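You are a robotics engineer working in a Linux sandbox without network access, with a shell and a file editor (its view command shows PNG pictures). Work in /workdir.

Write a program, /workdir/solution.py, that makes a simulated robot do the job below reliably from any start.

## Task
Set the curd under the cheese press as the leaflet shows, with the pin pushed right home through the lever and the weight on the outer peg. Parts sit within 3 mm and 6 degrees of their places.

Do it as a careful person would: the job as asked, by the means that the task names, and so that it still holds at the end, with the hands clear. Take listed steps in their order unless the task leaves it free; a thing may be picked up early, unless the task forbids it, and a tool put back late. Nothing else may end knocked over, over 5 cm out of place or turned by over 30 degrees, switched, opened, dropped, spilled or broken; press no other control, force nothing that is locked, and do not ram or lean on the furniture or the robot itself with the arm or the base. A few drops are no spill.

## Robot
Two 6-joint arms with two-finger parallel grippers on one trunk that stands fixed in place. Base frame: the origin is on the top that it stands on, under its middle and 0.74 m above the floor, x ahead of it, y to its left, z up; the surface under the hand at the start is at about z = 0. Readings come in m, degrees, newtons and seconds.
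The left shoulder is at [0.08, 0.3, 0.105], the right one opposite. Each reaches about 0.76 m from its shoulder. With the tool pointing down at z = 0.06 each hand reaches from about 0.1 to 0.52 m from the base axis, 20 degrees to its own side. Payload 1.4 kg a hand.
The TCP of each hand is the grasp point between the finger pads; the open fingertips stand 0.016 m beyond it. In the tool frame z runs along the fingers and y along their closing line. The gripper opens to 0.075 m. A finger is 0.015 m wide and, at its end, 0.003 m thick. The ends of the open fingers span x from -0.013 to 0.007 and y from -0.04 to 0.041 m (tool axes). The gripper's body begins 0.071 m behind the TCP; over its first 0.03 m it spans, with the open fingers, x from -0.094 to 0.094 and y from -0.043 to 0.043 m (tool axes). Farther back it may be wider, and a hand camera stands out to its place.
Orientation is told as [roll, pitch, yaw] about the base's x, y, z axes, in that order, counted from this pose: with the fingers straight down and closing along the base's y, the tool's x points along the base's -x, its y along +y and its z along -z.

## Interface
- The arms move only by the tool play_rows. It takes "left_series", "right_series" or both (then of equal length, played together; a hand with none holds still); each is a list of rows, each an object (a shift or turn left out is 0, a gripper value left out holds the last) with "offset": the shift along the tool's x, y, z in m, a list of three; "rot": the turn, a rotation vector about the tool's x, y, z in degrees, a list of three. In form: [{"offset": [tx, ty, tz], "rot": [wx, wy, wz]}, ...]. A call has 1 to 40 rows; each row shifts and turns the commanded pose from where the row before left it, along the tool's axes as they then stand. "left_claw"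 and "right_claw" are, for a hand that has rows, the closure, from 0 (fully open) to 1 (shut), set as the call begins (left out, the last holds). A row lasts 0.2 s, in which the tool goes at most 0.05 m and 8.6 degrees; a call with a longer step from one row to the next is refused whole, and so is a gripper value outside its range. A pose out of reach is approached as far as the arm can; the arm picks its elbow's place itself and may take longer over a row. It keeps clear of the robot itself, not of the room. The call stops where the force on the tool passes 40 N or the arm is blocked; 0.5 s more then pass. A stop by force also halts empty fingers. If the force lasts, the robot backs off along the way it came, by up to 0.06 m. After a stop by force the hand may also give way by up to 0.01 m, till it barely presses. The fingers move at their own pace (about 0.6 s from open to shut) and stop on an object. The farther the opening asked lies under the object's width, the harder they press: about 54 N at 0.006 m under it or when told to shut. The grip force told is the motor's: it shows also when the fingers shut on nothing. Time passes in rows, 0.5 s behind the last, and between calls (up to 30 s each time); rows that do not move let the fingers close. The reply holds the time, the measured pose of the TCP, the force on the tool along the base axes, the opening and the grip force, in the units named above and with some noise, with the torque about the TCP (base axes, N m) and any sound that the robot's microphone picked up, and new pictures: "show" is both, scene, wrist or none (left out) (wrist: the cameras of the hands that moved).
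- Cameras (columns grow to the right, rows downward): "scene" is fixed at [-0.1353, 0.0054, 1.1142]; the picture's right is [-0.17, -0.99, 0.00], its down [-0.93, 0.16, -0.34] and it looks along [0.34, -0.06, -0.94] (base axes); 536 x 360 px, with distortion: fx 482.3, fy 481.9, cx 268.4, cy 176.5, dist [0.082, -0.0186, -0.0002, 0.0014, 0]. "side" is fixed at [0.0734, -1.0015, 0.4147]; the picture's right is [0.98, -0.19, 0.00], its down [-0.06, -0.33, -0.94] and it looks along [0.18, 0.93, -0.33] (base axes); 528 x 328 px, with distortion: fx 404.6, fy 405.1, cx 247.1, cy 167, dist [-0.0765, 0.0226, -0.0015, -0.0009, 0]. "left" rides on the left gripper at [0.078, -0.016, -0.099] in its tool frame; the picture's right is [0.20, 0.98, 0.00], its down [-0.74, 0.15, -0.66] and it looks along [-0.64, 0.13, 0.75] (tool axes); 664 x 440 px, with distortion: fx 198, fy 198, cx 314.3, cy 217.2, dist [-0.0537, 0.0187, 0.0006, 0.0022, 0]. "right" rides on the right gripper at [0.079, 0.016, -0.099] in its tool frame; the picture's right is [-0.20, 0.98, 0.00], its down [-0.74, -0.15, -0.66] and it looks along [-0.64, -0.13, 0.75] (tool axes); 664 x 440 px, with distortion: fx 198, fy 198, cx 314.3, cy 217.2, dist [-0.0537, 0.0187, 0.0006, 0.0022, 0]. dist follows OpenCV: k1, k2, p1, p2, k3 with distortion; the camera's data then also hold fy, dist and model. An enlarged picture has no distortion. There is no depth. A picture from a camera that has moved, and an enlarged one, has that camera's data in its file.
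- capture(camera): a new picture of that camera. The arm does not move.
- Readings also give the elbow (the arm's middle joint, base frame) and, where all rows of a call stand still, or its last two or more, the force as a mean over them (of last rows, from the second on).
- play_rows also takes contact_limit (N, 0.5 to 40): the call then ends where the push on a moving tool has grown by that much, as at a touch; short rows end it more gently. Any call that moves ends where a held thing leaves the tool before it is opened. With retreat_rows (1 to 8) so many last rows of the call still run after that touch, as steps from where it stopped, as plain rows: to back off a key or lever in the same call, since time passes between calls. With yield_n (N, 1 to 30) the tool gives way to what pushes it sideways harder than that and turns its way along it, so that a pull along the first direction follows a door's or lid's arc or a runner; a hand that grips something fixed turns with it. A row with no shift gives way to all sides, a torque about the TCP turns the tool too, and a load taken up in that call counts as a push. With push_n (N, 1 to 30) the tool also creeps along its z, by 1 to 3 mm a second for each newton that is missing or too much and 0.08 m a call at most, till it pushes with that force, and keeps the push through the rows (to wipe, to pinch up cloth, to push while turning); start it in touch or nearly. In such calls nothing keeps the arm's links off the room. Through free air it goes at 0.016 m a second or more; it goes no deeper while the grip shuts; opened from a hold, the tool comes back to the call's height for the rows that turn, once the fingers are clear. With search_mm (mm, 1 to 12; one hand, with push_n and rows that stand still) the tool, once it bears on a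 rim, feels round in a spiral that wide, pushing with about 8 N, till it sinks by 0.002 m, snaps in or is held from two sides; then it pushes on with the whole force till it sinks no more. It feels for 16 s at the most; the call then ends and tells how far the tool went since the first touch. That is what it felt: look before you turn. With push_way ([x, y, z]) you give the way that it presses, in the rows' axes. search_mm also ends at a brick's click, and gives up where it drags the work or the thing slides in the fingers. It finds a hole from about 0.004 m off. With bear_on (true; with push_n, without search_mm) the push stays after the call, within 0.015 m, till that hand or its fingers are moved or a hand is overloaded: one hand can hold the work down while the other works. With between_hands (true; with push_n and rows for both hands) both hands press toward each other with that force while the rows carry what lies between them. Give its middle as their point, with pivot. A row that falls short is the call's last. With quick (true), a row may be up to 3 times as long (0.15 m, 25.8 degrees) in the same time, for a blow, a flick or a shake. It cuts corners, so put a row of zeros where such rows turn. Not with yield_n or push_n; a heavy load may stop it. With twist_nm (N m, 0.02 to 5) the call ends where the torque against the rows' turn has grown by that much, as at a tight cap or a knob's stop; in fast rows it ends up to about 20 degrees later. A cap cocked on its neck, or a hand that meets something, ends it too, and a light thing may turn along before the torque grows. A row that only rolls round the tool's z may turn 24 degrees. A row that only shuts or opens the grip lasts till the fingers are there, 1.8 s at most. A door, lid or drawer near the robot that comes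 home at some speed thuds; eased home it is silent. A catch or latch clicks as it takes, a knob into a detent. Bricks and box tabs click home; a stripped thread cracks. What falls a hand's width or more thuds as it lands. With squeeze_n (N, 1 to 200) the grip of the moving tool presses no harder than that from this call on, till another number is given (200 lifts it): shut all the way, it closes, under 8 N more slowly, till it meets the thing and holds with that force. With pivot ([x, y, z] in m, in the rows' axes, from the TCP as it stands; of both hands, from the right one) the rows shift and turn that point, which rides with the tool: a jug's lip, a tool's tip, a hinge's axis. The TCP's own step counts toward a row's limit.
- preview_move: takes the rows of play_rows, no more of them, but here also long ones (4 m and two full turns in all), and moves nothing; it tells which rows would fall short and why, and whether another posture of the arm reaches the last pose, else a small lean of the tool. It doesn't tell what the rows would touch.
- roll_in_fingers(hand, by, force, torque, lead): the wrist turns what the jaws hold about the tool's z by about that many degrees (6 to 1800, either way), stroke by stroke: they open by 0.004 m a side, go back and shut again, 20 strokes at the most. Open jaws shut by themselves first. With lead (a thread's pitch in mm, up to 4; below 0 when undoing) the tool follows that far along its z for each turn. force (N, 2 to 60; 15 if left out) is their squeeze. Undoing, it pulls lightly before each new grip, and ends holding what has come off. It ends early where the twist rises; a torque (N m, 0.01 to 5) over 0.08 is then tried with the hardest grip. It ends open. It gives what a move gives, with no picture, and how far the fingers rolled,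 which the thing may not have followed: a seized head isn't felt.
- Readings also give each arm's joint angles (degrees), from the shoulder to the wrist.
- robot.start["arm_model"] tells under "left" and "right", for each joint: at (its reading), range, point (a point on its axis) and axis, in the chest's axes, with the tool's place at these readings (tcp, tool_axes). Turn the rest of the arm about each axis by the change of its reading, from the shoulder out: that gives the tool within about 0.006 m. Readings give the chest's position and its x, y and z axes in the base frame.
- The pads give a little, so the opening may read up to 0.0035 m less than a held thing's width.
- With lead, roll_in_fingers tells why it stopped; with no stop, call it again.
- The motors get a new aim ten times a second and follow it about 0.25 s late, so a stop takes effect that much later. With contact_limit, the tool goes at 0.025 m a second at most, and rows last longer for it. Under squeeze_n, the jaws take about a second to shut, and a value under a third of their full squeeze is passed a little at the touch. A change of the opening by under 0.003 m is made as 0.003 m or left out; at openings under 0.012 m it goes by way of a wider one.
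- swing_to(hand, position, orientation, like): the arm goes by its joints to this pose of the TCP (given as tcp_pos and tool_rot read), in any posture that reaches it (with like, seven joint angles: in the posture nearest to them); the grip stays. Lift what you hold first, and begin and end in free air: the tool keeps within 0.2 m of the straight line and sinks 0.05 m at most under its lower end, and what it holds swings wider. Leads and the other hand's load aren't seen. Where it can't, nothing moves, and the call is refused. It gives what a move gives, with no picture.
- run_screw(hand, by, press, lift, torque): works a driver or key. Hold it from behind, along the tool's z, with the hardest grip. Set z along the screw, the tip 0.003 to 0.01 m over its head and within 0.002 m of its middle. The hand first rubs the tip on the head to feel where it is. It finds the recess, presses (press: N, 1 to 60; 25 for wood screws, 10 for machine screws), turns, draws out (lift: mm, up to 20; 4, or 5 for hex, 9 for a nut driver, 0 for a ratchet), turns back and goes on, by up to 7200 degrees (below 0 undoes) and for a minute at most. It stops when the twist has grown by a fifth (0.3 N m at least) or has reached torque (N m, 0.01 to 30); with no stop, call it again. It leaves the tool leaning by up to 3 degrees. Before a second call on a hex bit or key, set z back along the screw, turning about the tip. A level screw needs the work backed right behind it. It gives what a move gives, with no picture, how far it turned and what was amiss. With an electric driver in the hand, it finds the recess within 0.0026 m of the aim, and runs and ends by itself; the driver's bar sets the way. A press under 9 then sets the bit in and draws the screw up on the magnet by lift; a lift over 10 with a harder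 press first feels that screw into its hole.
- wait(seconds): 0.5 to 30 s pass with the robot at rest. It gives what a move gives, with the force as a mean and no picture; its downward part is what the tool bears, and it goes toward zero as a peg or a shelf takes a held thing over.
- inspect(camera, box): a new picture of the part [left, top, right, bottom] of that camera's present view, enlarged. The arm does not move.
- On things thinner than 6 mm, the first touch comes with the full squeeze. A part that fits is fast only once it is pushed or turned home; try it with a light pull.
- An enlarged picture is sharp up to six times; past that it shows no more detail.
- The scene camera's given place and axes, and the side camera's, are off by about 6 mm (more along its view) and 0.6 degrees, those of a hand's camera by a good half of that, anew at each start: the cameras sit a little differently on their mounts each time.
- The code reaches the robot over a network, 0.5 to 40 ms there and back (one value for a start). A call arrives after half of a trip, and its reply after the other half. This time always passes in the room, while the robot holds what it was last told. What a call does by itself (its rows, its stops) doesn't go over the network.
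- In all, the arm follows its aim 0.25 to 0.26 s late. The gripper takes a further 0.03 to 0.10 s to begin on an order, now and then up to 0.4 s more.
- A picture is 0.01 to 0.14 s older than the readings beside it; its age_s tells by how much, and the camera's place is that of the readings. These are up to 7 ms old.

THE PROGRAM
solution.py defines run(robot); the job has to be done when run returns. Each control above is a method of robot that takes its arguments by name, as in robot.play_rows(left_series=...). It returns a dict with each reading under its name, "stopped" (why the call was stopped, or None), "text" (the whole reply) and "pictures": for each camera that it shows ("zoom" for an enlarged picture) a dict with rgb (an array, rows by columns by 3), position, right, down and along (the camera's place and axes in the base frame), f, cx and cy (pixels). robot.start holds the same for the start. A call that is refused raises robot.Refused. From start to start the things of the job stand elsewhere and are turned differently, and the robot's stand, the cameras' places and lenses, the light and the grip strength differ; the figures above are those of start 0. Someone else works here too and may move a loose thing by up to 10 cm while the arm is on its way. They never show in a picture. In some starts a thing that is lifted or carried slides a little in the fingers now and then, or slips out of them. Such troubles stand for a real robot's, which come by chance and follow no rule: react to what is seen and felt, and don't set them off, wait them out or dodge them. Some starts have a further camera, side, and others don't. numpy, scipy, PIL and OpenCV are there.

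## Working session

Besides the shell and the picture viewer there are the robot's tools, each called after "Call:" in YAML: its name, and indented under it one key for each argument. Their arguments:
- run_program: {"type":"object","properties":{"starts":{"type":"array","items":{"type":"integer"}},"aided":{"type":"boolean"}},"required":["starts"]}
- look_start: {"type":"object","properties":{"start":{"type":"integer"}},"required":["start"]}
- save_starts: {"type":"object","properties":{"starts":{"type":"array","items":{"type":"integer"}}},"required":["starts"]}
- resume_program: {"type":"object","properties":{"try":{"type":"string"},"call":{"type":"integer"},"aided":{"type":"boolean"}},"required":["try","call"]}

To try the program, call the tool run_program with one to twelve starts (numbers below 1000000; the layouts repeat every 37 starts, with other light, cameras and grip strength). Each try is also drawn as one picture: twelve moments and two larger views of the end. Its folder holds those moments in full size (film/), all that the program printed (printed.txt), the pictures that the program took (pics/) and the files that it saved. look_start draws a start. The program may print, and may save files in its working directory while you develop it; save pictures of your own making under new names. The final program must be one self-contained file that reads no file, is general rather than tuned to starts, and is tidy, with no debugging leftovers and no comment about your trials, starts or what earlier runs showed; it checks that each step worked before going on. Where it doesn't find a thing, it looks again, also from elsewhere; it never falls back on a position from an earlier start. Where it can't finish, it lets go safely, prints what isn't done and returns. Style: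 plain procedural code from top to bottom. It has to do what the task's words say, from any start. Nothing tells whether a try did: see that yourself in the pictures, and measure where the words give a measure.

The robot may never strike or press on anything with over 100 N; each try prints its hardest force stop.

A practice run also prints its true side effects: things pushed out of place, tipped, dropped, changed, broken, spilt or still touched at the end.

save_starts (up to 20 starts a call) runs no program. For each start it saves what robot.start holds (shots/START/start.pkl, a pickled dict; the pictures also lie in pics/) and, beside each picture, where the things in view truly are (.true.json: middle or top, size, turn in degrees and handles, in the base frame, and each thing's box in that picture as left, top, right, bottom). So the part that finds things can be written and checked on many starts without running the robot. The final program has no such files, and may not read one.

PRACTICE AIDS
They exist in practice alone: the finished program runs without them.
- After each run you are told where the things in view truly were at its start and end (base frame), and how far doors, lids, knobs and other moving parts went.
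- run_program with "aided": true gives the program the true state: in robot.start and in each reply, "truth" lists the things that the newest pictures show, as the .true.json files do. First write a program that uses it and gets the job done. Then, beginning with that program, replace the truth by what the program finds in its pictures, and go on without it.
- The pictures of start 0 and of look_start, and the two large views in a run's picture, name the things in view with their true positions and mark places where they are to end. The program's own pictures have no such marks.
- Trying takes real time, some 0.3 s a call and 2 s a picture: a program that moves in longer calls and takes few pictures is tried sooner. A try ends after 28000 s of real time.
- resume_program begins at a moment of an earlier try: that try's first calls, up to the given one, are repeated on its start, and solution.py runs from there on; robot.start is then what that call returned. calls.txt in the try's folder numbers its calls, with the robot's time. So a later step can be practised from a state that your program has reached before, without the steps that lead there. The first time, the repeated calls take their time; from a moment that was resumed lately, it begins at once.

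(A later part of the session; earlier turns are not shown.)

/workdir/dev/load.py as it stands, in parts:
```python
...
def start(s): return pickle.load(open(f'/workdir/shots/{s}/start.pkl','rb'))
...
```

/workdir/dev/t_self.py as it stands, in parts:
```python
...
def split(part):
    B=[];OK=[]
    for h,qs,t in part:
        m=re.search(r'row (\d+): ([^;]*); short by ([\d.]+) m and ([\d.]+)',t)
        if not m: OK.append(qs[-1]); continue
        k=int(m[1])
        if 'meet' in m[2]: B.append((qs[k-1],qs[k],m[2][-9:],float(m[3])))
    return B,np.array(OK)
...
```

View /tmp/m1.png

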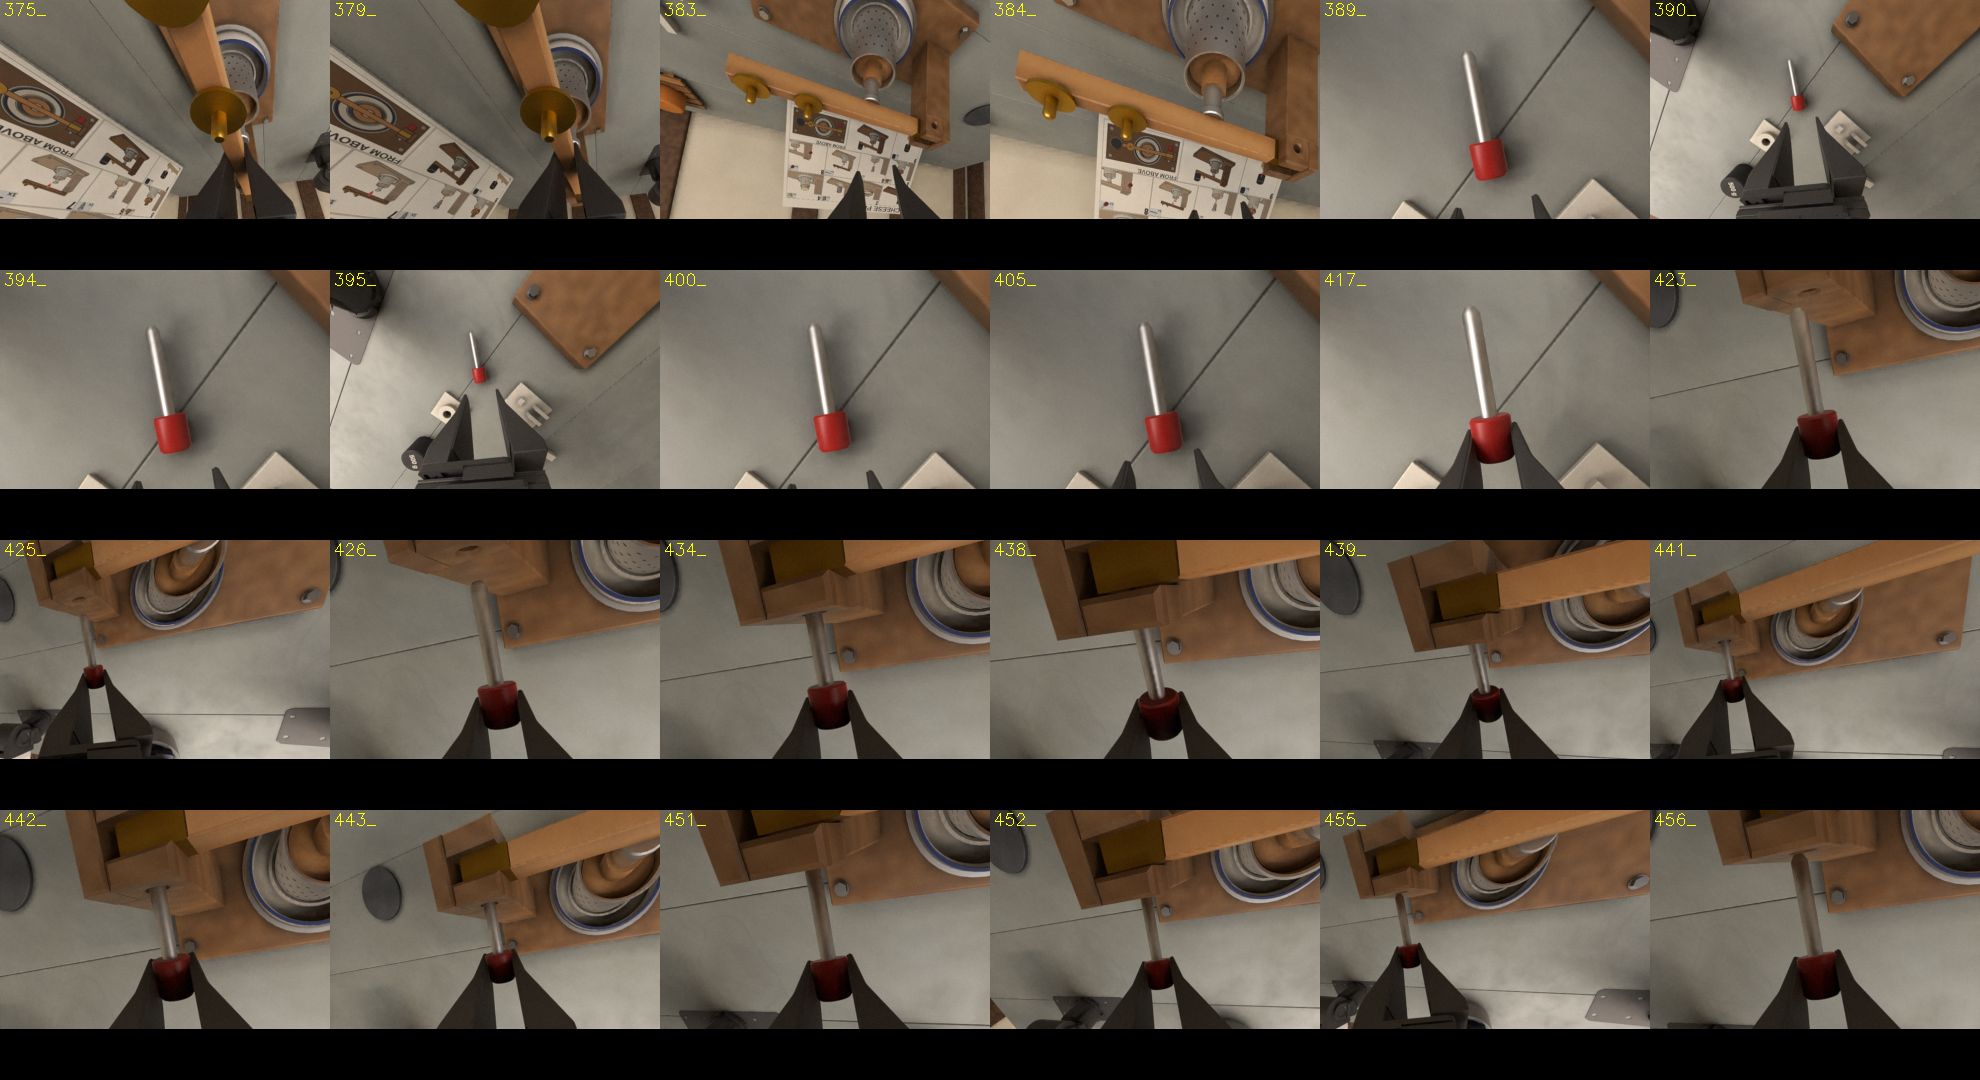

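```bash
cd /workdir/runs; grep -n "lever\|pin" 068_start302/log.txt | grep -v "TRUE\|^.*look\|\[v" | tail -32 | cut -c1-170; grep "TRUE press lever" 068_start302/log.txt | tail -5; ls 068_start302/pics | grep png | sort -n | tail -48 | tr '\n' ' '
```

```text
575:closed pin 0.0187 [ 1.  -0.6  0.5  0.3 -0.3 -0.2]
578:grip pin 0.95 0.95 [ 0.3  0.4 -1.4 -0.1  0.5 -0.1] 0.0187
582:grip pin 0.8 0.8 [ 0.2  0.1 -0.5  0.   0.2  0.1] 0.0187
588:===== lever
589:choose pin [-inf 5.35] 7.85 right None
591:choose lever [-inf 4.71] 7.21 right None
592:checkpoint 398 lever
647:closed lever 0.0134 [-0.3  0.3  1.1  0.1  0.   0. ]
656:grip lever 0.9 0.9 [-0.2  0.3  0.3  0.   0.2  0.1] 0.0134
660:grip lever 0.91 0.91 [-0.  -0.1  0.2  0.1  0.   0.1] 0.0134
665:grip lever 0.88 0.88 [ 0.1 -0.   0.   0.   0.1  0. ] 0.0134
679:grip lever 0.9 0.9 [-0.1  0.  -0.2 -0.  -0.2  0.1] 0.0134
680:inside lever [1.3 0.9 0.3]
687:grip lever 0.88 0.88 [ 0.1 -0.1  0.2  0.   0.2  0.1] 0.0134
688:inside lever [0.2 0.3 0.3]
692:placed lever True 0.67 [ 0.1  1.  -1.4  0.  -0.4 -0.7]
694:seated lever [-1.4  1.   0.8]
695:===== pin
696:choose pin [-inf 5.35] 6.85 right None
697:checkpoint 449 pin
716:closed pin 0.0187 [ 1.6  0.1  0.3  0.2 -0.3 -0.2]
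719:grip pin 0.86 0.86 [ 0.1  0.4 -0.4 -0.2 -0.6  0.6] 0.0187
724:grip pin 0.8 0.8 [-0.  -0.   0.   0.  -0.1 -0. ] 0.0187
729:grip pin 0.84 0.84 [-0.1 -0.   0.1 -0.   0.2  0. ] 0.0187
741:grip pin 0.81 0.81 [-0.2 -0.1  0.2  0.  -1.  -0.1] 0.0187
742:inside pin [-0.9  0.6  1.2]
747:grip pin 0.59 0.61 [ 0.4  0.1 -0.4  0.   0.6 -0. ] 0.0187
748:inside pin [0.4 1.3 0.6]
759:placed pin True 0.89 [ 0.4  1.2 -0.4  1.  -1.   0. ]
761:seated pin [0.4 1.3 1.4]
819:host lever 0.63 [-0.4 -0.1 -0.7  0.1  0.1  0.1]
856:END ['dish', 'mould', 'curd', 'follower', 'rod', 'lever', 'pin', 'weight']
TRUE press lever [301, -55, 162] 0
TRUE press lever [301, -52, 161] 0
TRUE press lever [300, -53, 158] 0
TRUE press lever [300, -52, 158] 0
TRUE press lever [300, -53, 158] 1
374_zoom.png 379_zoom.png 384_zoom.png 396_zoom.png 400_zoom.png 402_zoom.png 403_zoom.png 404_zoom.png 408_zoom.png 413_zoom.png 414_zoom.png 420_zoom.png 424_zoom.png 435_zoom.png 439_zoom.png 446_zoom.png 450_zoom.png 454_zoom.png 467_zoom.png 471_zoom.png 473_zoom.png 474_zoom.png 486_zoom.png 490_zoom.png 494_zoom.png 495_zoom.png 500_zoom.png 504_zoom.png 513_zoom.png 518_zoom.png 520_zoom.png 521_zoom.png 529_zoom.png 531_zoom.png 532_zoom.png 539_zoom.png 544_zoom.png 545_zoom.png 552_zoom.png 556_zoom.png 563_zoom.png 567_zoom.png 569_zoom.png 570_zoom.png 571_zoom.png 575_zoom.png 584_zoom.png 585_zoom.png 
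```

```bash
cd /workdir/runs; python - <<'E'
import cv2,numpy as np,glob,os
fs=sorted(glob.glob('067_start302/pics/*.png'),key=lambda f:int(os.path.basename(f).split('_')[0]))
n=[int(os.path.basename(f).split('_')[0]) for f in fs]
print([k for k in n if 300<k<390], [k for k in n if k>480])
ims=[cv2.resize(cv2.imread(f'067_start302/pics/{k}_zoom.png'),(664,440)) for k in (379,384,434,438)]
cv2.imwrite('/tmp/m2.png',np.vstack([np.hstack(ims[:2]),np.hstack(ims[2:])]))
E
```

```text
[301, 306, 307, 313, 318, 327, 332, 339, 343, 349, 356, 360, 362, 363, 375, 379, 383, 384, 389] [481, 483, 484, 485, 489, 490, 493, 494, 495, 504, 505, 509, 510, 512, 513, 517, 524, 531, 532, 536, 541, 552, 557, 558, 560, 561, 562, 570, 571, 575, 576, 578, 579, 580, 588, 592, 593, 595, 596, 597, 605, 606, 608, 609, 610, 618, 619, 623, 624, 626, 627, 628, 639, 649, 654, 665, 670, 672, 673, 681, 685, 686, 688, 689, 690, 698, 702, 703, 705, 706, 707, 718, 719, 721, 722, 724, 725, 729, 730, 731, 732, 733, 734, 735, 736, 737, 746, 750, 754, 759, 764, 774, 778, 780, 781, 786, 791, 793, 794, 802, 806, 808, 809, 813, 817, 819, 820, 828, 831, 832, 835, 836, 844, 846, 847, 855, 857, 858, 866, 870, 885, 886, 890, 898, 899, 903, 908, 917, 921, 923, 924, 930, 935, 936, 938, 939, 950, 951, 955, 971, 975, 982, 986, 987, 989, 990, 998, 1002, 1003, 1005, 1006, 1007, 1015, 1017, 1018, 1022, 1024, 1025, 1033, 1036, 1038, 1039, 1048, 1051, 1052, 1054, 1055, 1056, 1064, 1065, 1068, 1069, 1071, 1072, 1073, 1077, 1078, 1084, 1092, 1093, 1097, 1102, 1114, 1118, 1120, 1121, 1129, 1130, 1134, 1135, 1142, 1148, 1149, 1155, 1160, 1168, 1172, 1174, 1175, 1176, 1180, 1189, 1190]
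```

View /tmp/m2.png

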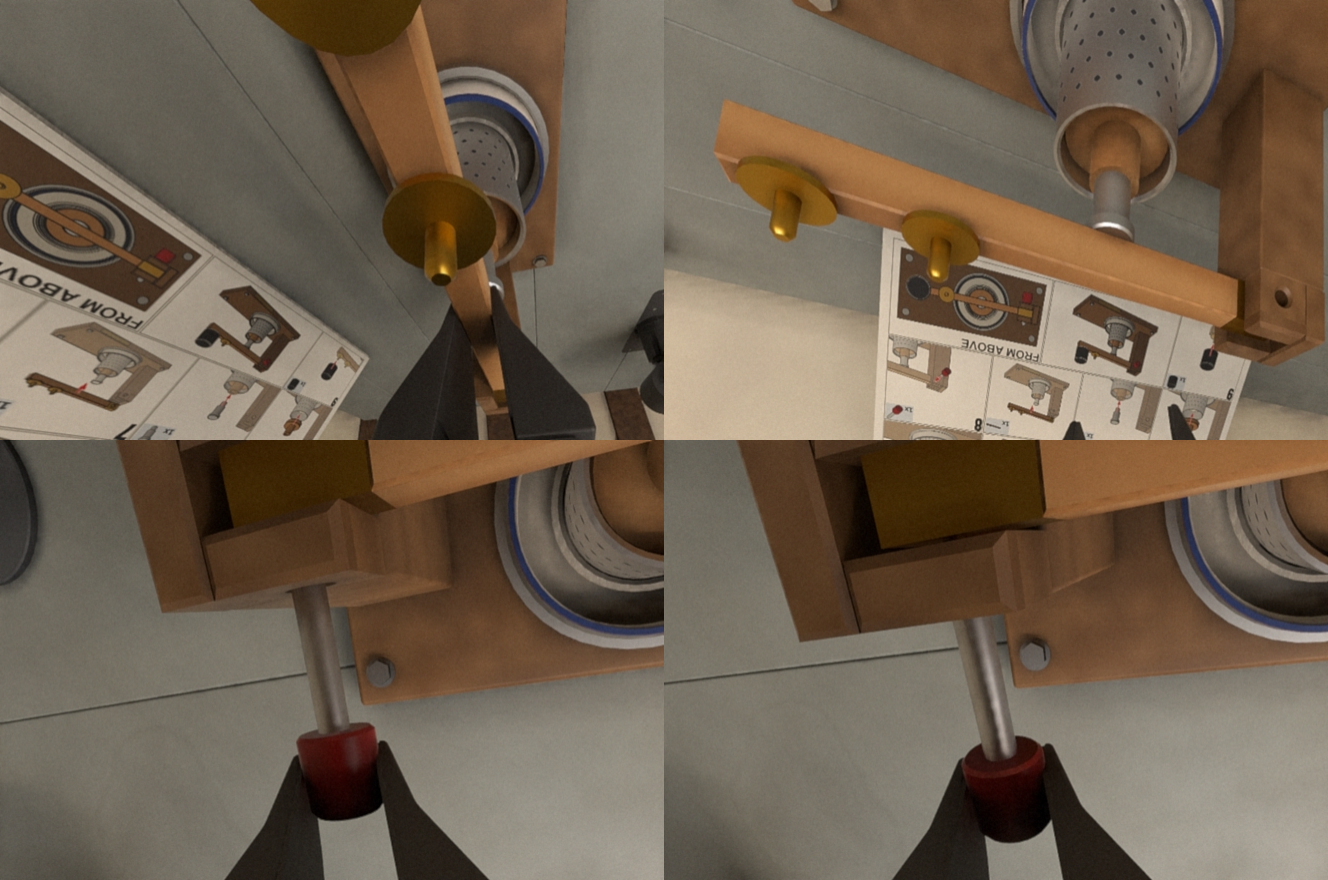

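```bash
cd /workdir/runs; cat > ../dev/mont.py <<'E'
import cv2,numpy as np,sys
def mont(items,out,w=330,cols=6):
    tiles=[]
    for f in items:
        im=cv2.resize(cv2.imread(f),(w,w*2//3),interpolation=cv2.INTER_AREA)
        cv2.putText(im,f.split('/')[-1][:4],(3,15),0,0.55,(0,255,255),1); tiles.append(im)
    while len(tiles)%cols: tiles.append(tiles[0]*0)
    cv2.imwrite(out,np.vstack([np.hstack(tiles[i:i+cols]) for i in range(0,len(tiles),cols)]))
if __name__=='__main__':
    mont([f'{sys.argv[1]}/pics/{k}_zoom.png' for k in sys.argv[4:]],'/tmp/m1.png',int(sys.argv[2]),int(sys.argv[3]))
E
python ../dev/mont.py 067_start302 300 6 465 467 476 481 489 504 509 517 570 575 592 618 623 639 681 685 702 718 724 802 806 813 828 831 844 855 866 870 885 890 935 998 1002 1015 1022 1033 1048 1051 1064 1071 1077 1092
```

```text
(no output)
```

View /tmp/m1.png

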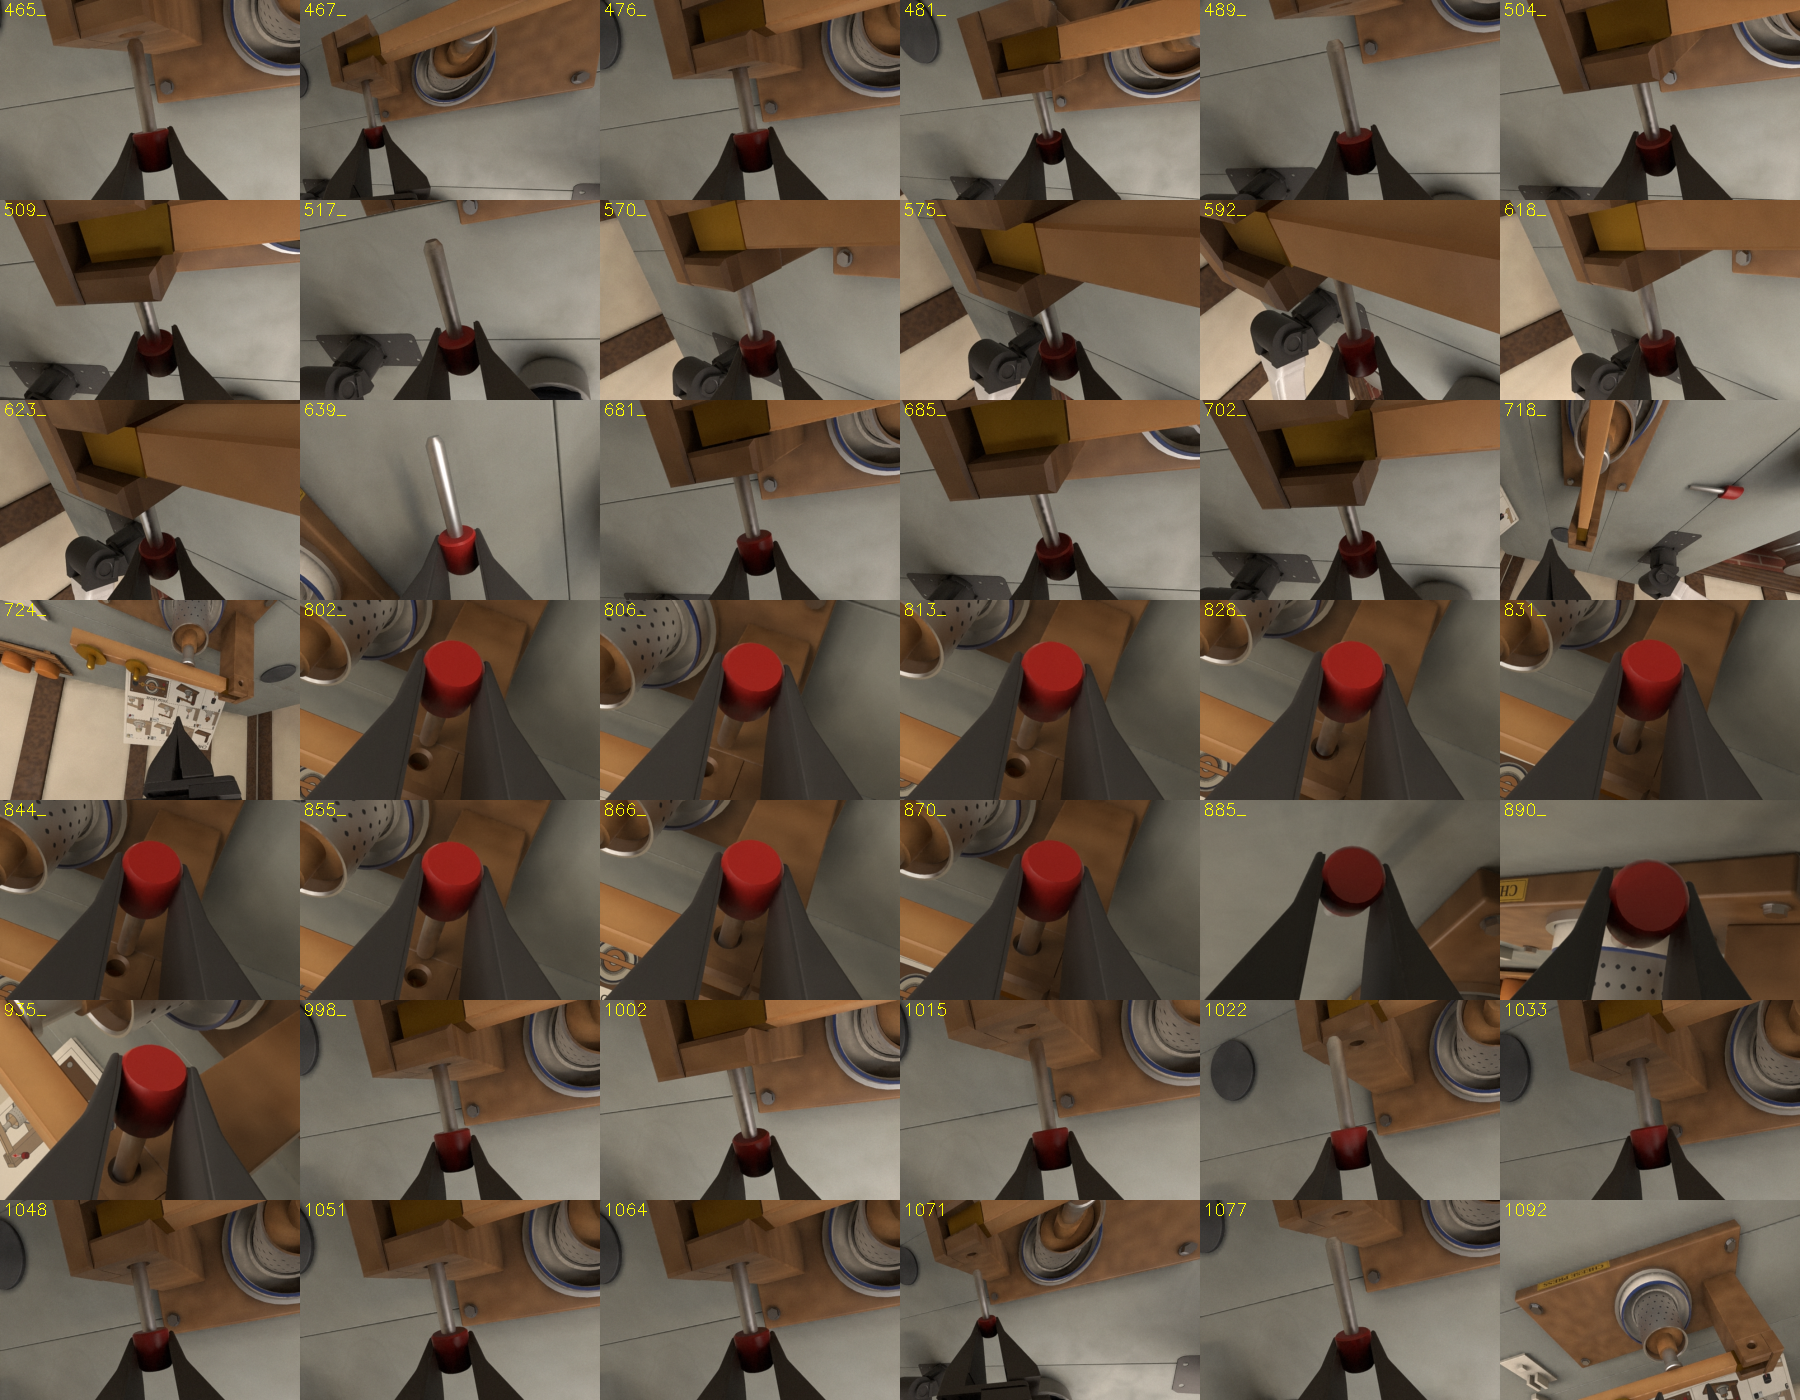

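```bash
cd /workdir/runs; python - <<'E'
import sys; sys.path.insert(0,'../dev')
from mont import mont
a='067_start302/pics/%d_zoom.png'; b='068_start302/pics/%d_zoom.png'
mont([a%k for k in (441,434,1093,1114,1120,1129,1134,1142,1148)]+[b%k for k in (520,529,531)],'/tmp/m1.png',560,3)
E
sed -n 1,60p ../src/i_plan.py
```

```text
# ---------------------------------------------------------------- the parts, and how to hold them

def hold(merit, width, point, depth, ways=np.eye(4)):
    """Grips (tool poses in a part's frame) that close on a point of it, so far up the fingers, with any lean. In mm."""
    pad = np.array([1.25 - depth / 2, 0, 16 - depth]) * MM
    grips = (shift(np.array(point) * MM) @ ways).reshape(-1, 1, 4, 4) @ turn(1, np.arange(0, 360, 10) * DEG) @ shift(-pad)
    return [(grip, width * MM, merit) for grip in grips.reshape(-1, 4, 4)]


def part(host, seat, entry, squeeze, mass, *holds):
    """A part goes into its seat on the host over the last stretch (entry, in mm) of its way there."""
    return dict(host=host, seat=seat, entry=entry * MM, squeeze=squeeze, mass=mass, holds=[np.array(c) for c in zip(*sum(holds, []))])


BY_ENDS = turn(0, 90 * DEG)
EITHER_WAY = turn(2, np.radians([0, 180]))
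PARTS = {
    "dish": part("press", shift(20 * MM * Z), 6, 30, 0.1, hold(0, 3.5, (0, 48.7, 15), 7), hold(0, 3.5, (0, -48.7, 15), 7)),
    "mould": part("dish", shift(3.7 * MM * Z), 19, 25, 0.1, hold(0, 60, (0, 0, 52), 12), hold(-0.15, 60, (0, 0, 59), 7),
                  hold(-1, 3.5, (0, 28.5, 61), 8), hold(-1, 3.5, (0, -28.5, 61), 8)),
    "curd": part("mould", np.eye(4), 70, 4, 0.1, hold(0, 50.4, (0, 0, 41), 6), hold(-2, 48, (0, 0, 24), 4, BY_ENDS)),
    "follower": part("mould", shift(48 * MM * Z), 22, 30, 0.03, hold(0, 24, (0, 0, 29), 7), hold(-0.1, 24, (0, 0, 31), 4),
                     hold(-1.5, 52, (0, 0, 7), 4)),
    "rod": part("follower", shift(22 * MM * Z), 14, 30, 0.08, hold(0, 24, (0, 0, 41), 8), hold(-0.1, 24, (0, 0, 41), 5),
                hold(-0.7, 18, (0, 0, 24), 5), hold(-2, 44, (0, 0, 22), 5, BY_ENDS)),
    "lever": part("press", shift(HINGE), 30, 50, 0.1,
                  *[hold(worth, 14, (x, 0, 0), 7, EITHER_WAY) for x, worth in ((60, -0.45), (80, -0.2), (100, 0), (120, -0.8))],
                  *[hold(-0.5, 22, (x, 0, 0), 3.5, BY_ENDS @ EITHER_WAY) for x in (45, 65, 120, 132)],
                  *[hold(-2.5, 25.5, (x, 0, 0), depth, turn(0, slant * DEG) @ EITHER_WAY)
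                    for x in (65, 120) for slant, depth in ((56, 4.5), (68, 7), (112, 7), (124, 4.5))],
                  *[hold(worth, 8, (x, 0, z), depth, turn(2, 90 * DEG) @ EITHER_WAY)
                    for x, z, depth, worth in ((160, 23, 5, -0.7), (160, 25, 4, -1.4), (210, 23, 5, -2.2), (210, 25, 4, -3))]),
    "pin": part("press", shift(HINGE - 20.7 * MM * Y) @ turn(0, -np.pi / 2), 47, 60, 0.03, hold(0, 20, (0, 0, -12), 7),
                hold(-0.1, 20, (0, 0, -12), 4), hold(-0.7, 8, (0, 0, 12), 4), hold(-2, 67, (0, 0, 13.6), 6, BY_ENDS)),
    "weight": part("lever", shift((PEGS[1], 0, 14 * MM)), 16, 60, 0.5, hold(0, 45, (0, 0, 26), 14), hold(-0.2, 45, (0, 0, 30), 9),
                   hold(-2, 45, (0, 0, 22.5), 12, BY_ENDS)),
}
SPINS = {name: turn(2, np.arange(0, 1 if name == "lever" else 360, 15) * DEG) for name in PARTS}
# Tool poses, in the pin's frame, at which the shut fingertips meet the back of its head.
PUSHES = shift(-20 * MM * Z) @ turn(1, span(60, 15) * DEG) @ shift(np.array([-1, 0, -16]) * MM)
HOVER = 12 * MM
# The lever goes in level or, where the hand cannot rise so high, with this share of its way made by rocking on the rod.
ROCKS = np.array([0, 0.4, 0.75])
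ROD_TOP = shift((0.102, 0, -0.011))
# How the weight moves as the lever takes its load.
SAG = np.array([0.5 * MM, 0, -4.5 * MM, 0, 1.5 * DEG, 0])


def opening(width):
    return np.where(width < 10 * MM, 14.5 * MM, np.minimum(OPEN, width + 13 * MM))


def holding(arm):
    return 0.6 * arm["width"] < arm["gap"] < arm["width"] + 3.5 * MM


def by_peg(name, widths):
    """Which grips are on a peg of the lever. They bear it only while it is upright, and do not guide it well enough to fit it."""
    return (name == "lever") & (np.asarray(widths) < 10 * MM)
```

View /tmp/m1.png

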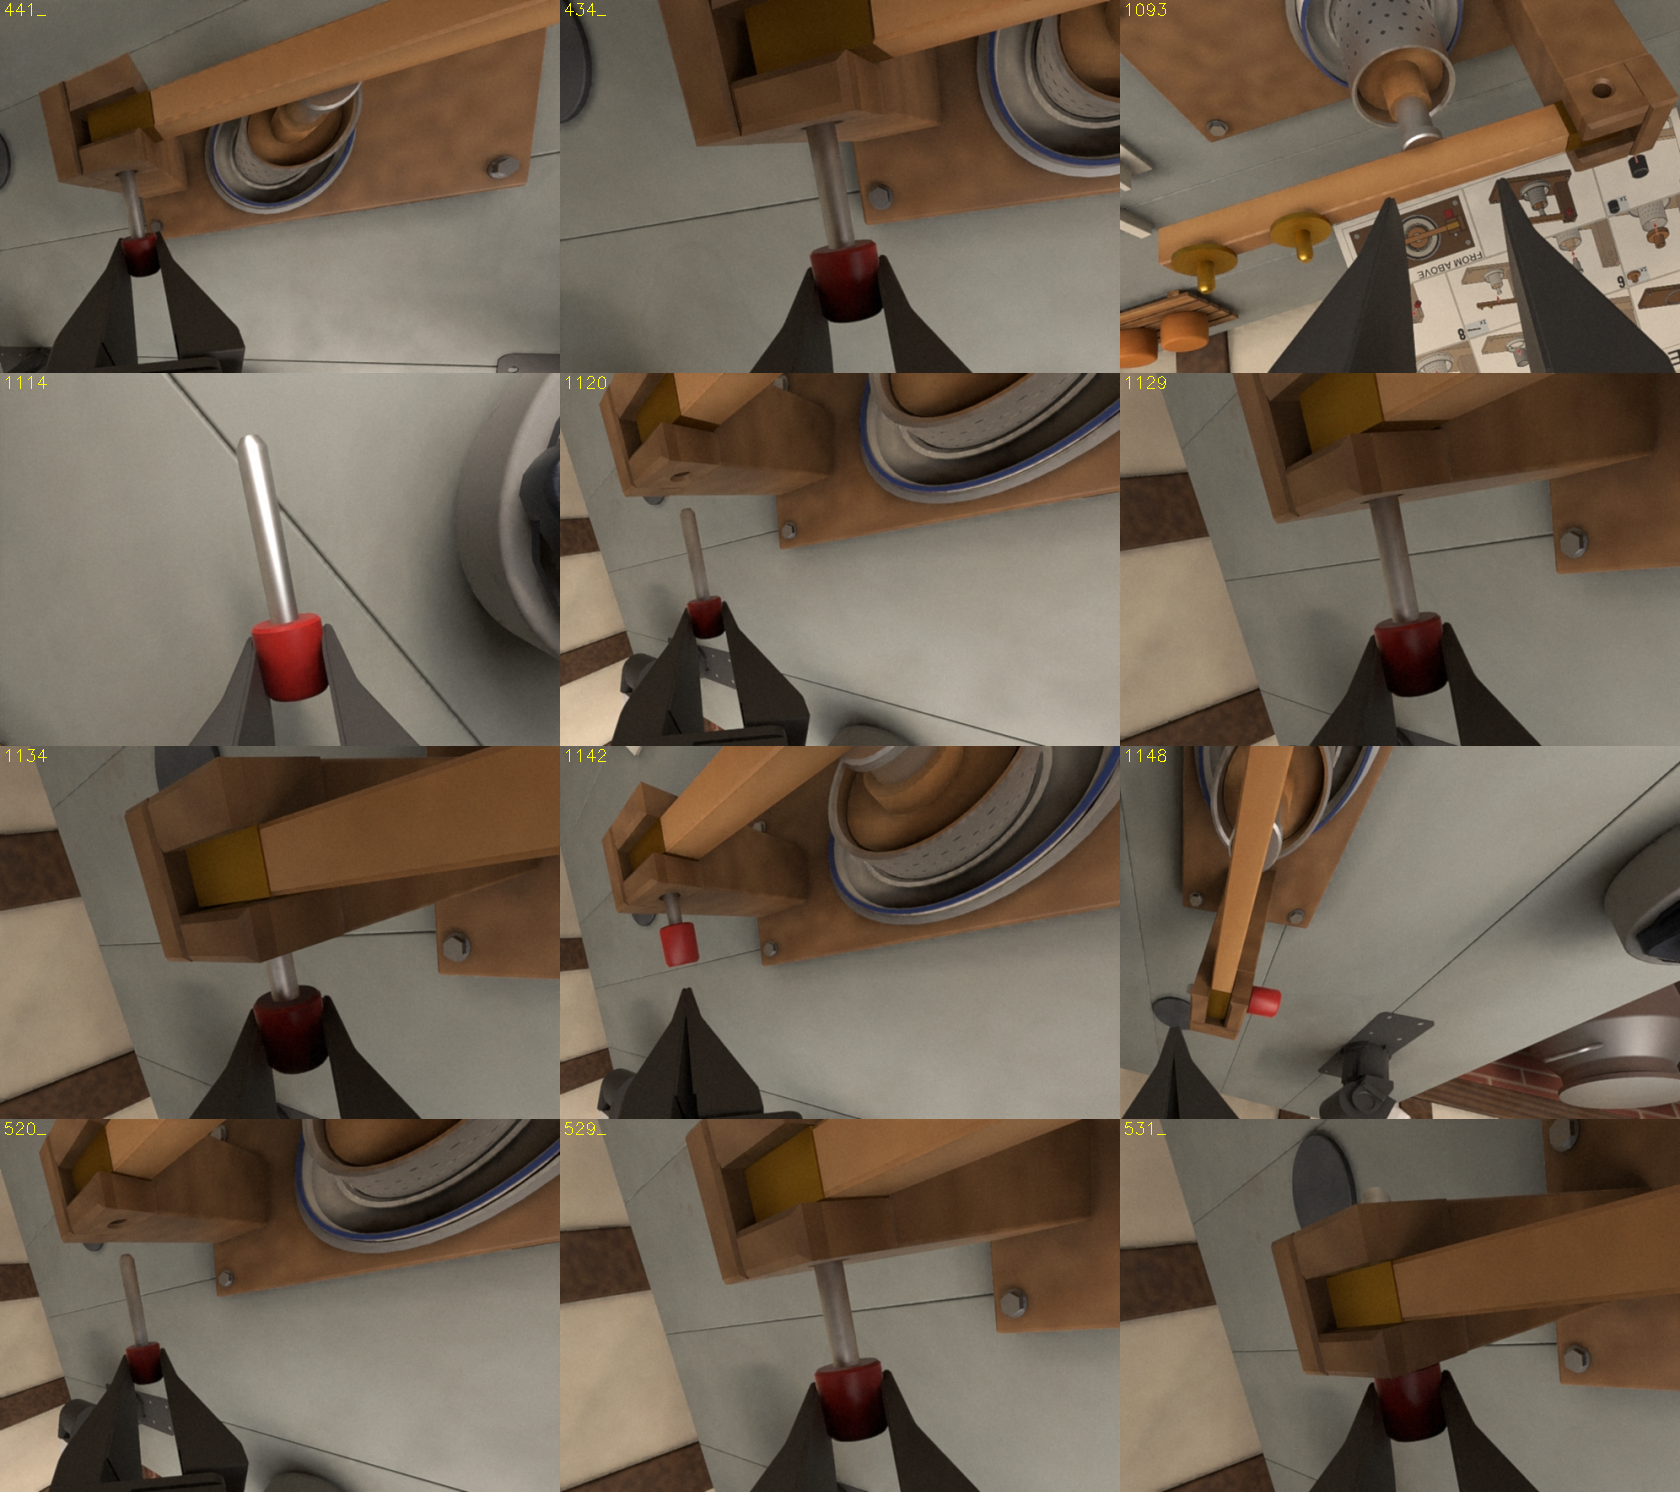

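```bash
cd /workdir; cat > solution.py <<'E'
def run(robot):
    r = robot.capture(camera="right")
    for t in r.get("truth") or []:
        if isinstance(t, dict) and any(k in t["name"] for k in ("lever", "pivot", "rod")) and "rest" not in t["name"]:
            print({k: v for k, v in t.items() if k not in ("box", "boxes")})
    print(r["right_tcp_pos"], r["right_tool_rot"], r["right_contact_force"])
E
sed -n 384,402p runs/067_start302/calls.txt | tr '\n' ';'; grep -n "def feel_to" -A32 src/e_motion.py; grep -n "def glide" -A26 src/e_motion.py; grep -n "HINGE" src/b_shapes.py src/a_core.py
```

```text
384 524.0 s play_rows;385 524.1 s inspect;386 525.3 s play_rows;387 525.3 s inspect;388 525.4 s inspect;389 526.2 s play_rows;390 527.0 s play_rows;391 527.7 s play_rows;392 528.5 s play_rows;393 529.2 s play_rows;394 531.0 s play_rows;395 531.7 s play_rows;396 531.7 s inspect;397 534.0 s play_rows;398 535.9 s play_rows;399 537.8 s play_rows;400 537.9 s inspect;401 538.0 s inspect;402 540.6 s play_rows;192:def feel_to(cell, arm, tool, limit, pace=0.004):
193-    """Move in a straight line until the pose is reached or something is in the way. Gives the distance left."""
194-    left = np.inf
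195-    for _ in range(3):
196-        glide(cell, arm, tool, pace, contact_limit=limit)
197-        before, left = left, np.linalg.norm(gap_between(tool_pose(arm), tool)[:3])
198-        say("feel", np.round(gap_between(tool_pose(arm), tool) * UNITS, 1), arm["force"])  #dbg
199-        if left < 2 * MM or left > before - 1.5 * MM:
200-            break
201-    return left
202-
203-
204-def set_fingers(cell, arm, gap, squeeze=30):
205-    if gap == 0 or abs(gap - arm["gap"]) > 3 * MM:
206-        closure = {arm["hand"] + "_claw": float(np.clip(1 - gap / OPEN, 0, 1))}
207-        play(cell, arm, np.array([arm["read"]] * (2 if gap else 4)), squeeze_n=squeeze, **closure)
208-
209-
210-def withdraw(cell, arm):
211-    glide(cell, arm, tool_pose(arm) @ shift(-0.045 * Z), 0.008)
212-
213-
164:def glide(cell, arm, tool, pace=0.012, **options):
165-    """Move the tool along a straight line, as far as the arm reaches. Tells why it stopped, if it did."""
166-    tools = straight_way(tool_pose(arm), tool, pace, 4 * DEG)
167-    tools = tools[np.logical_and.accumulate(joint_room(arm, joints_for(arm, tools)) > -7 * DEG)]
168-    return play(cell, arm, link_frames(arm["hand"], posture_for(arm, tools))[-1], **options) if len(tools) else None
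169-
170-
171-def miss(frame, goal):
172-    """How far a pose is from its goal, counting a degree as a millimetre."""
173-    angle = np.arccos((((frame[..., :3, :3] * goal[..., :3, :3]).sum((-1, -2)) - 1) / 2).clip(-1, 1))
174-    return np.hypot(np.linalg.norm(frame[..., :3, 3] - goal[..., :3, 3], axis=-1), angle * MM / DEG)
175-
176-
177-def settle(cell, arm, tool, tolerance):
178-    """Bring the tool to a pose through free air, correcting for what the soft joints leave over."""
179-    attainable = true_frames(arm, posture_for(arm, tool))[-1]
180-    if not miss(attainable, tool) < 10 * MM:
181-        raise Trouble(f"the {arm['hand']} arm does not reach there")
182-    tool = attainable
183-    for _ in range(5):
184-        if miss(tool_pose(arm), tool) < tolerance:
185-            break
186-        expect_free(cell, glide(cell, arm, tool))
187-    say("settle", np.round(gap_between(tool_pose(arm), tool) * UNITS, 2), _)  #dbg
188-    if miss(tool_pose(arm), tool) > 5 * MM:
189-        raise Trouble(f"the {arm['hand']} arm does not get where it should")
190-
src/b_shapes.py:157:    edges += mouth_edges(5.9, 19.5, shift(HINGE))
src/b_shapes.py:199:HINGE = np.array([-90, 0, 150]) * MM
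```

Call:
resume_program:
  try: "067_start302"
  call: 399
  aided: true

```text
start 302: the program crashed; ended at 538 s after 1 calls; force stops 0; side effects: cheese pin is still touched; picture: runs/069_start302/film.png
truly, at the start (base frame, m): whey dish middle [0.449, 0.037, 0.011], turned -89.0 degrees; cheese mould middle [0.13, 0.085, 0.035], turned 124.0 degrees; cheese curd middle [0.357, 0.29, 0.031], turned -113.0 degrees; wooden follower middle [0.128, -0.117, 0.018], turned 20.0 degrees; push rod middle [0.498, -0.229, 0.022], turned 50.0 degrees; press lever middle [0.426, -0.384, 0.035], turned -87.0 degrees; pivot pin middle [0.271, -0.228, 0.01], turned 117.0 degrees; iron weight middle [0.258, -0.461, 0.023], turned -45.0 degrees; curd slate middle [0.377, 0.308, 0.004], turned -119.0 degrees; pin rest middle [0.35, -0.275, 0.014], turned -90.0 degrees; lever rest middle [0.442, -0.398, 0.007], turned -83.0 degrees; rod rest middle [0.255, -0.365, 0.01], turned -90.0 degrees; ripening cheese middle [0.65, -0.415, 0.034], turned -90.0 degrees; ripening cheese middle [0.65, -0.49, 0.034], turned -90.0 degrees; ripening slats middle [0.65, -0.49, 0.007], turned -90.0 degrees; leaflet middle [0.643, 0.052, 0.133], turned -88.0 degrees
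truly, at the end (base frame, m): whey dish middle [0.3, -0.034, 0.031], turned -56.0 degrees; cheese mould middle [0.3, -0.035, 0.059], turned 107.0 degrees; cheese curd middle [0.3, -0.034, 0.048], turned -158.0 degrees; wooden follower middle [0.299, -0.035, 0.09], turned -10.0 degrees; push rod middle [0.299, -0.035, 0.116], turned 79.0 degrees; press lever middle [0.301, -0.057, 0.158], turned -90.0 degrees; pivot pin middle [0.26, 0.055, 0.146], turned -90.0 degrees; iron weight middle [0.258, -0.461, 0.023], turned -45.0 degrees; curd slate middle [0.377, 0.308, 0.004], turned -119.0 degrees; pin rest middle [0.35, -0.275, 0.014], turned -90.0 degrees; leaflet middle [0.643, 0.052, 0.133], turned -88.0 degrees; rod rest middle [0.255, -0.365, 0.01], turned -90.0 degrees
{'name': 'push rod', 'centre': [0.299, -0.035, 0.116], 'size': [0.024, 0.024, 0.044], 'yaw': 79.0, 'tilt': 0, 'foot_top_z': [0.094, 0.138]}
{'name': 'press lever', 'centre': [0.301, -0.057, 0.158], 'size': [0.245, 0.03, 0.041], 'yaw': -90.0, 'tilt': 0, 'foot_top_z': [0.137, 0.18]}
{'name': 'pivot pin', 'centre': [0.26, 0.055, 0.146], 'size': [0.02, 0.067, 0.02], 'yaw': -90.0, 'tilt': 10, 'foot_top_z': [0.13, 0.161]}
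Traceback (most recent call last):
  File "solution.py", line 6, in run
    print(r["right_tcp_pos"], r["right_tool_rot"], r["right_contact_force"])
          ~^^^^^^^^^^^^^^^^^
KeyError: 'right_tcp_pos'
```

```bash
cd /workdir; cp dev/solution067.py solution.py; cat > dev/x_truth.py <<'E'
def run(robot):
    print({k: robot.start.get(k) for k in ("right_tcp_pos", "right_tool_rot", "right_contact_force", "right_finger_gap", "stopped")})
    r = robot.capture(camera="right")
    for t in r.get("truth") or []:
        if isinstance(t, dict) and "press lever" in t["name"]:
            print(t["centre"], t["tilt"], t["yaw"], t["foot_top_z"])
E
sed -n 326,350p runs/067_start302/calls.txt | tr '\n' ';'; echo; sed -n 666,694p runs/068_start302/log.txt | cut -c1-150; sed -n 286,363p src/h_hand.py; cp dev/x_truth.py solution.py
```

```text
326 459.7 s play_rows;327 459.8 s inspect;328 459.9 s inspect;329 460.8 s play_rows;330 461.5 s play_rows;331 462.3 s play_rows;332 463.0 s play_rows;333 463.8 s play_rows;334 464.7 s play_rows;335 465.6 s play_rows;336 466.8 s play_rows;337 467.5 s play_rows;338 468.5 s play_rows;339 468.5 s inspect;340 469.8 s play_rows;341 471.1 s play_rows;342 471.9 s play_rows;343 471.9 s inspect;344 473.1 s play_rows;345 474.9 s play_rows;346 478.0 s play_rows;347 478.0 s inspect;348 478.1 s inspect;349 482.0 s preview_move;350 482.0 s preview_move;
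TRUE press lever [302, -61, 181] 10
TRUE press lever [301, -62, 180] 9
TRUE press lever [300, -62, 179] 9
settle [ 0.19  0.51  0.63  0.16 -0.01 -0.05] 4
TRUE press lever [301, -62, 176] 7
TRUE press lever [301, -60, 176] 7
TRUE press lever [299, -62, 172] 6
TRUE press lever [300, -62, 173] 6
TRUE press lever [300, -60, 174] 6
feel [ 0.7 -1.  -2.3 -0.6  0.1 -0.1] [-3.1 -2.9 -3.9]
TRUE press lever [301, -60, 172] 5
feel [ 0.1 -0.6 -0.8 -0.  -0.  -0.3] [-2.9 -3.7 -3.1]
[v109_grip_lever]
grip lever 0.9 0.9 [-0.1  0.  -0.2 -0.  -0.2  0.1] 0.0134
inside lever [1.3 0.9 0.3]
TRUE press lever [301, -59, 164] 1
feel [-0.4  0.5 -1.4 -0.5 -0.1 -0.2] [-1.  -1.4 -1. ]
TRUE press lever [301, -55, 162] 0
TRUE press lever [301, -52, 161] 0
feel [-0.1  0.2 -0.5  0.2 -0.1 -0.1] [-3.7 -4.8 -4.2]
[v110_grip_lever]
grip lever 0.88 0.88 [ 0.1 -0.1  0.2  0.   0.2  0.1] 0.0134
inside lever [0.2 0.3 0.3]
TRUE press lever [300, -53, 158] 0
press 0.84 [ 0.8 -0.5 -0.3  0.  -0.  -0.2]
[v111_press]
placed lever True 0.67 [ 0.1  1.  -1.4  0.  -0.4 -0.7]
[v112_on_lever]
seated lever [-1.4  1.   0.8]
        snap("gripw_" + name, view, dict(cell["things"], **{name: rival[1]}), tool=tool, gap=arm["gap"], guess=guess, width=arm["width"], name=name) if slide > 0.01 else 0  #dbg
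    say("grip", name, round(first, 2), round(worth, 2), np.round(untwist(inverse(pads) @ frame @ inverse(guess) @ pads) * UNITS, 1), arm["gap"])  #dbg
    if worth > 0.35:
        arm["grip"] = inverse(tool) @ frame
    return worth > 0.35


def press_offset(cell, arm):
    """How the press appears displaced to this arm as it now stands, and the covariance of that."""
    press = cell["things"]["press"]
    view = hand_view(cell, arm, surroundings("press", press, 0.005))
    seen, told, _ = sight_press(cell, arm, view, False)
    say("press", round(_, 2), np.round(gap_between(press, seen) * UNITS, 1))  #dbg
    snap("press", view, {"press": seen}, q=arm["q"])  #dbg
    doubt = np.linalg.inv(told + np.linalg.inv(camera_spread(view, press, 1.2 * MM, 0.3 * DEG)))
    return seen @ inverse(press), doubt + camera_spread(view, press, 0.2 * MM, 0.05 * DEG)


def view_on_press(cell, arm, name, offset):
    """A close view of a thing on the press, its expected pose in that view, and what may hide it."""
    frame = offset @ cell["things"][name]
    view = hand_view(cell, arm, surroundings(name, frame, 0.012))
    others = placed(thing_solids(cell, [name]), offset) + visible_others(dict(cell, things={}), arm, name)
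    return view, frame, others


def sight_host(cell, arm, name, offset, doubt):
    """Where a thing that is to take the next part appears to this arm, given how the press appears to it."""
    if name == "press":
        return offset @ cell["things"][name]
    view, frame, others = view_on_press(cell, arm, name, offset)
    along, about = ((0.6, 0.6, 0.5), (0.4, 0.25, 1.5)) if name == "lever" else ((0.7, 0.7, 0.3), 0.3)
    doubt = spread_at(frame, cell["things"]["press"], doubt) + spread(np.array(along) * MM, np.array(about) * DEG, frame[:3, :3])
    shape, reaches = BODIES[name], (3, 2, 1.5, 1, 0.7)
    found, _, share = fit_pose(shape, frame, view, others, (frame, doubt), (6, 5, 4) * (name == "lever") + reaches)
    if name == "lever":  # it may have swung in the fork
        frames = frame @ twist(np.pad(grid(span(2, 0.25), span(4, 0.25)) * DEG, ((0, 0), (4, 0))))
        start = frames[scan(view, shape, frame, frames, others, 1.5 * MM).argmax()]
        rival, _, rival_share = fit_pose(shape, start, view, others, (start, doubt), reaches)
        say("  swung", round(share, 2), round(rival_share, 2), np.round(gap_between(frame, rival) * UNITS, 1))  #dbg
        if rival_share > share + 0.1:
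            found, share = rival, rival_share
    say("host", name, round(share, 2), np.round(gap_between(frame, found) * UNITS, 1))  #dbg
    snap("host_" + name, view, {name: found})  #dbg
    if share < 0.3 and colour_match(view, shape, found, others)[1] > 0.2:
        cell["upset"] = True
        raise Trouble(f"the {name} is no longer in its place")
    # The play in the stack's joints is used to keep it over the middle of the press.
    inward = ((offset @ cell["things"]["press"])[:3, 3] - found[:3, 3]) * (1, 1, 0) * (name != "lever")
    return shift(unit(inward) * min(np.linalg.norm(inward), 0.7 * MM)) @ found


def fit_in_mould(view, seat, others):
    """Fit the curd within the little play that the mould leaves it. Gives its pose and the share of its edges found."""
    shape, frames = BODIES["curd"], shift(grid(span(2 * MM, MM), span(2 * MM, MM), [0])) @ seat
    starts = frames[np.argsort(-scan(view, shape, seat, frames, others, 0.5 * MM))[:3]]
    fits = [fit_pose(shape, start, view, others, (start, spread(MM, DEG)), (2, 1.5, 1, 0.7)) for start in starts]
    return max(fits, key=lambda fit: fit[2])[::2]


def sight_placed(cell, arm, name):
    """Update the pose of a part that should be in its seat, or forget it if it does not show there."""
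    offset, _ = press_offset(cell, arm)
    cell["things"][name] = seat_of(cell, name)
    view, frame, others = view_on_press(cell, arm, name, offset)
    if name == "curd":
        found, share = fit_in_mould(view, frame, others)
        shows = share > 0.5
    else:
        _, found, share = refit(view, name, frame, others)
        shows = share > 0.5 and colour_match(view, BODIES[name], found, others)[0] > 0.25
    say("placed", name, shows, np.round(share, 2), np.round(untwist(inverse(frame) @ found) * UNITS, 1))  #dbg
    snap("on_" + name, view, dict(cell["things"], **{name: found}), name=name, guess=frame)  #dbg
    cell["things"][name] = inverse(offset) @ found
    if not shows:
        del cell["things"][name]
```

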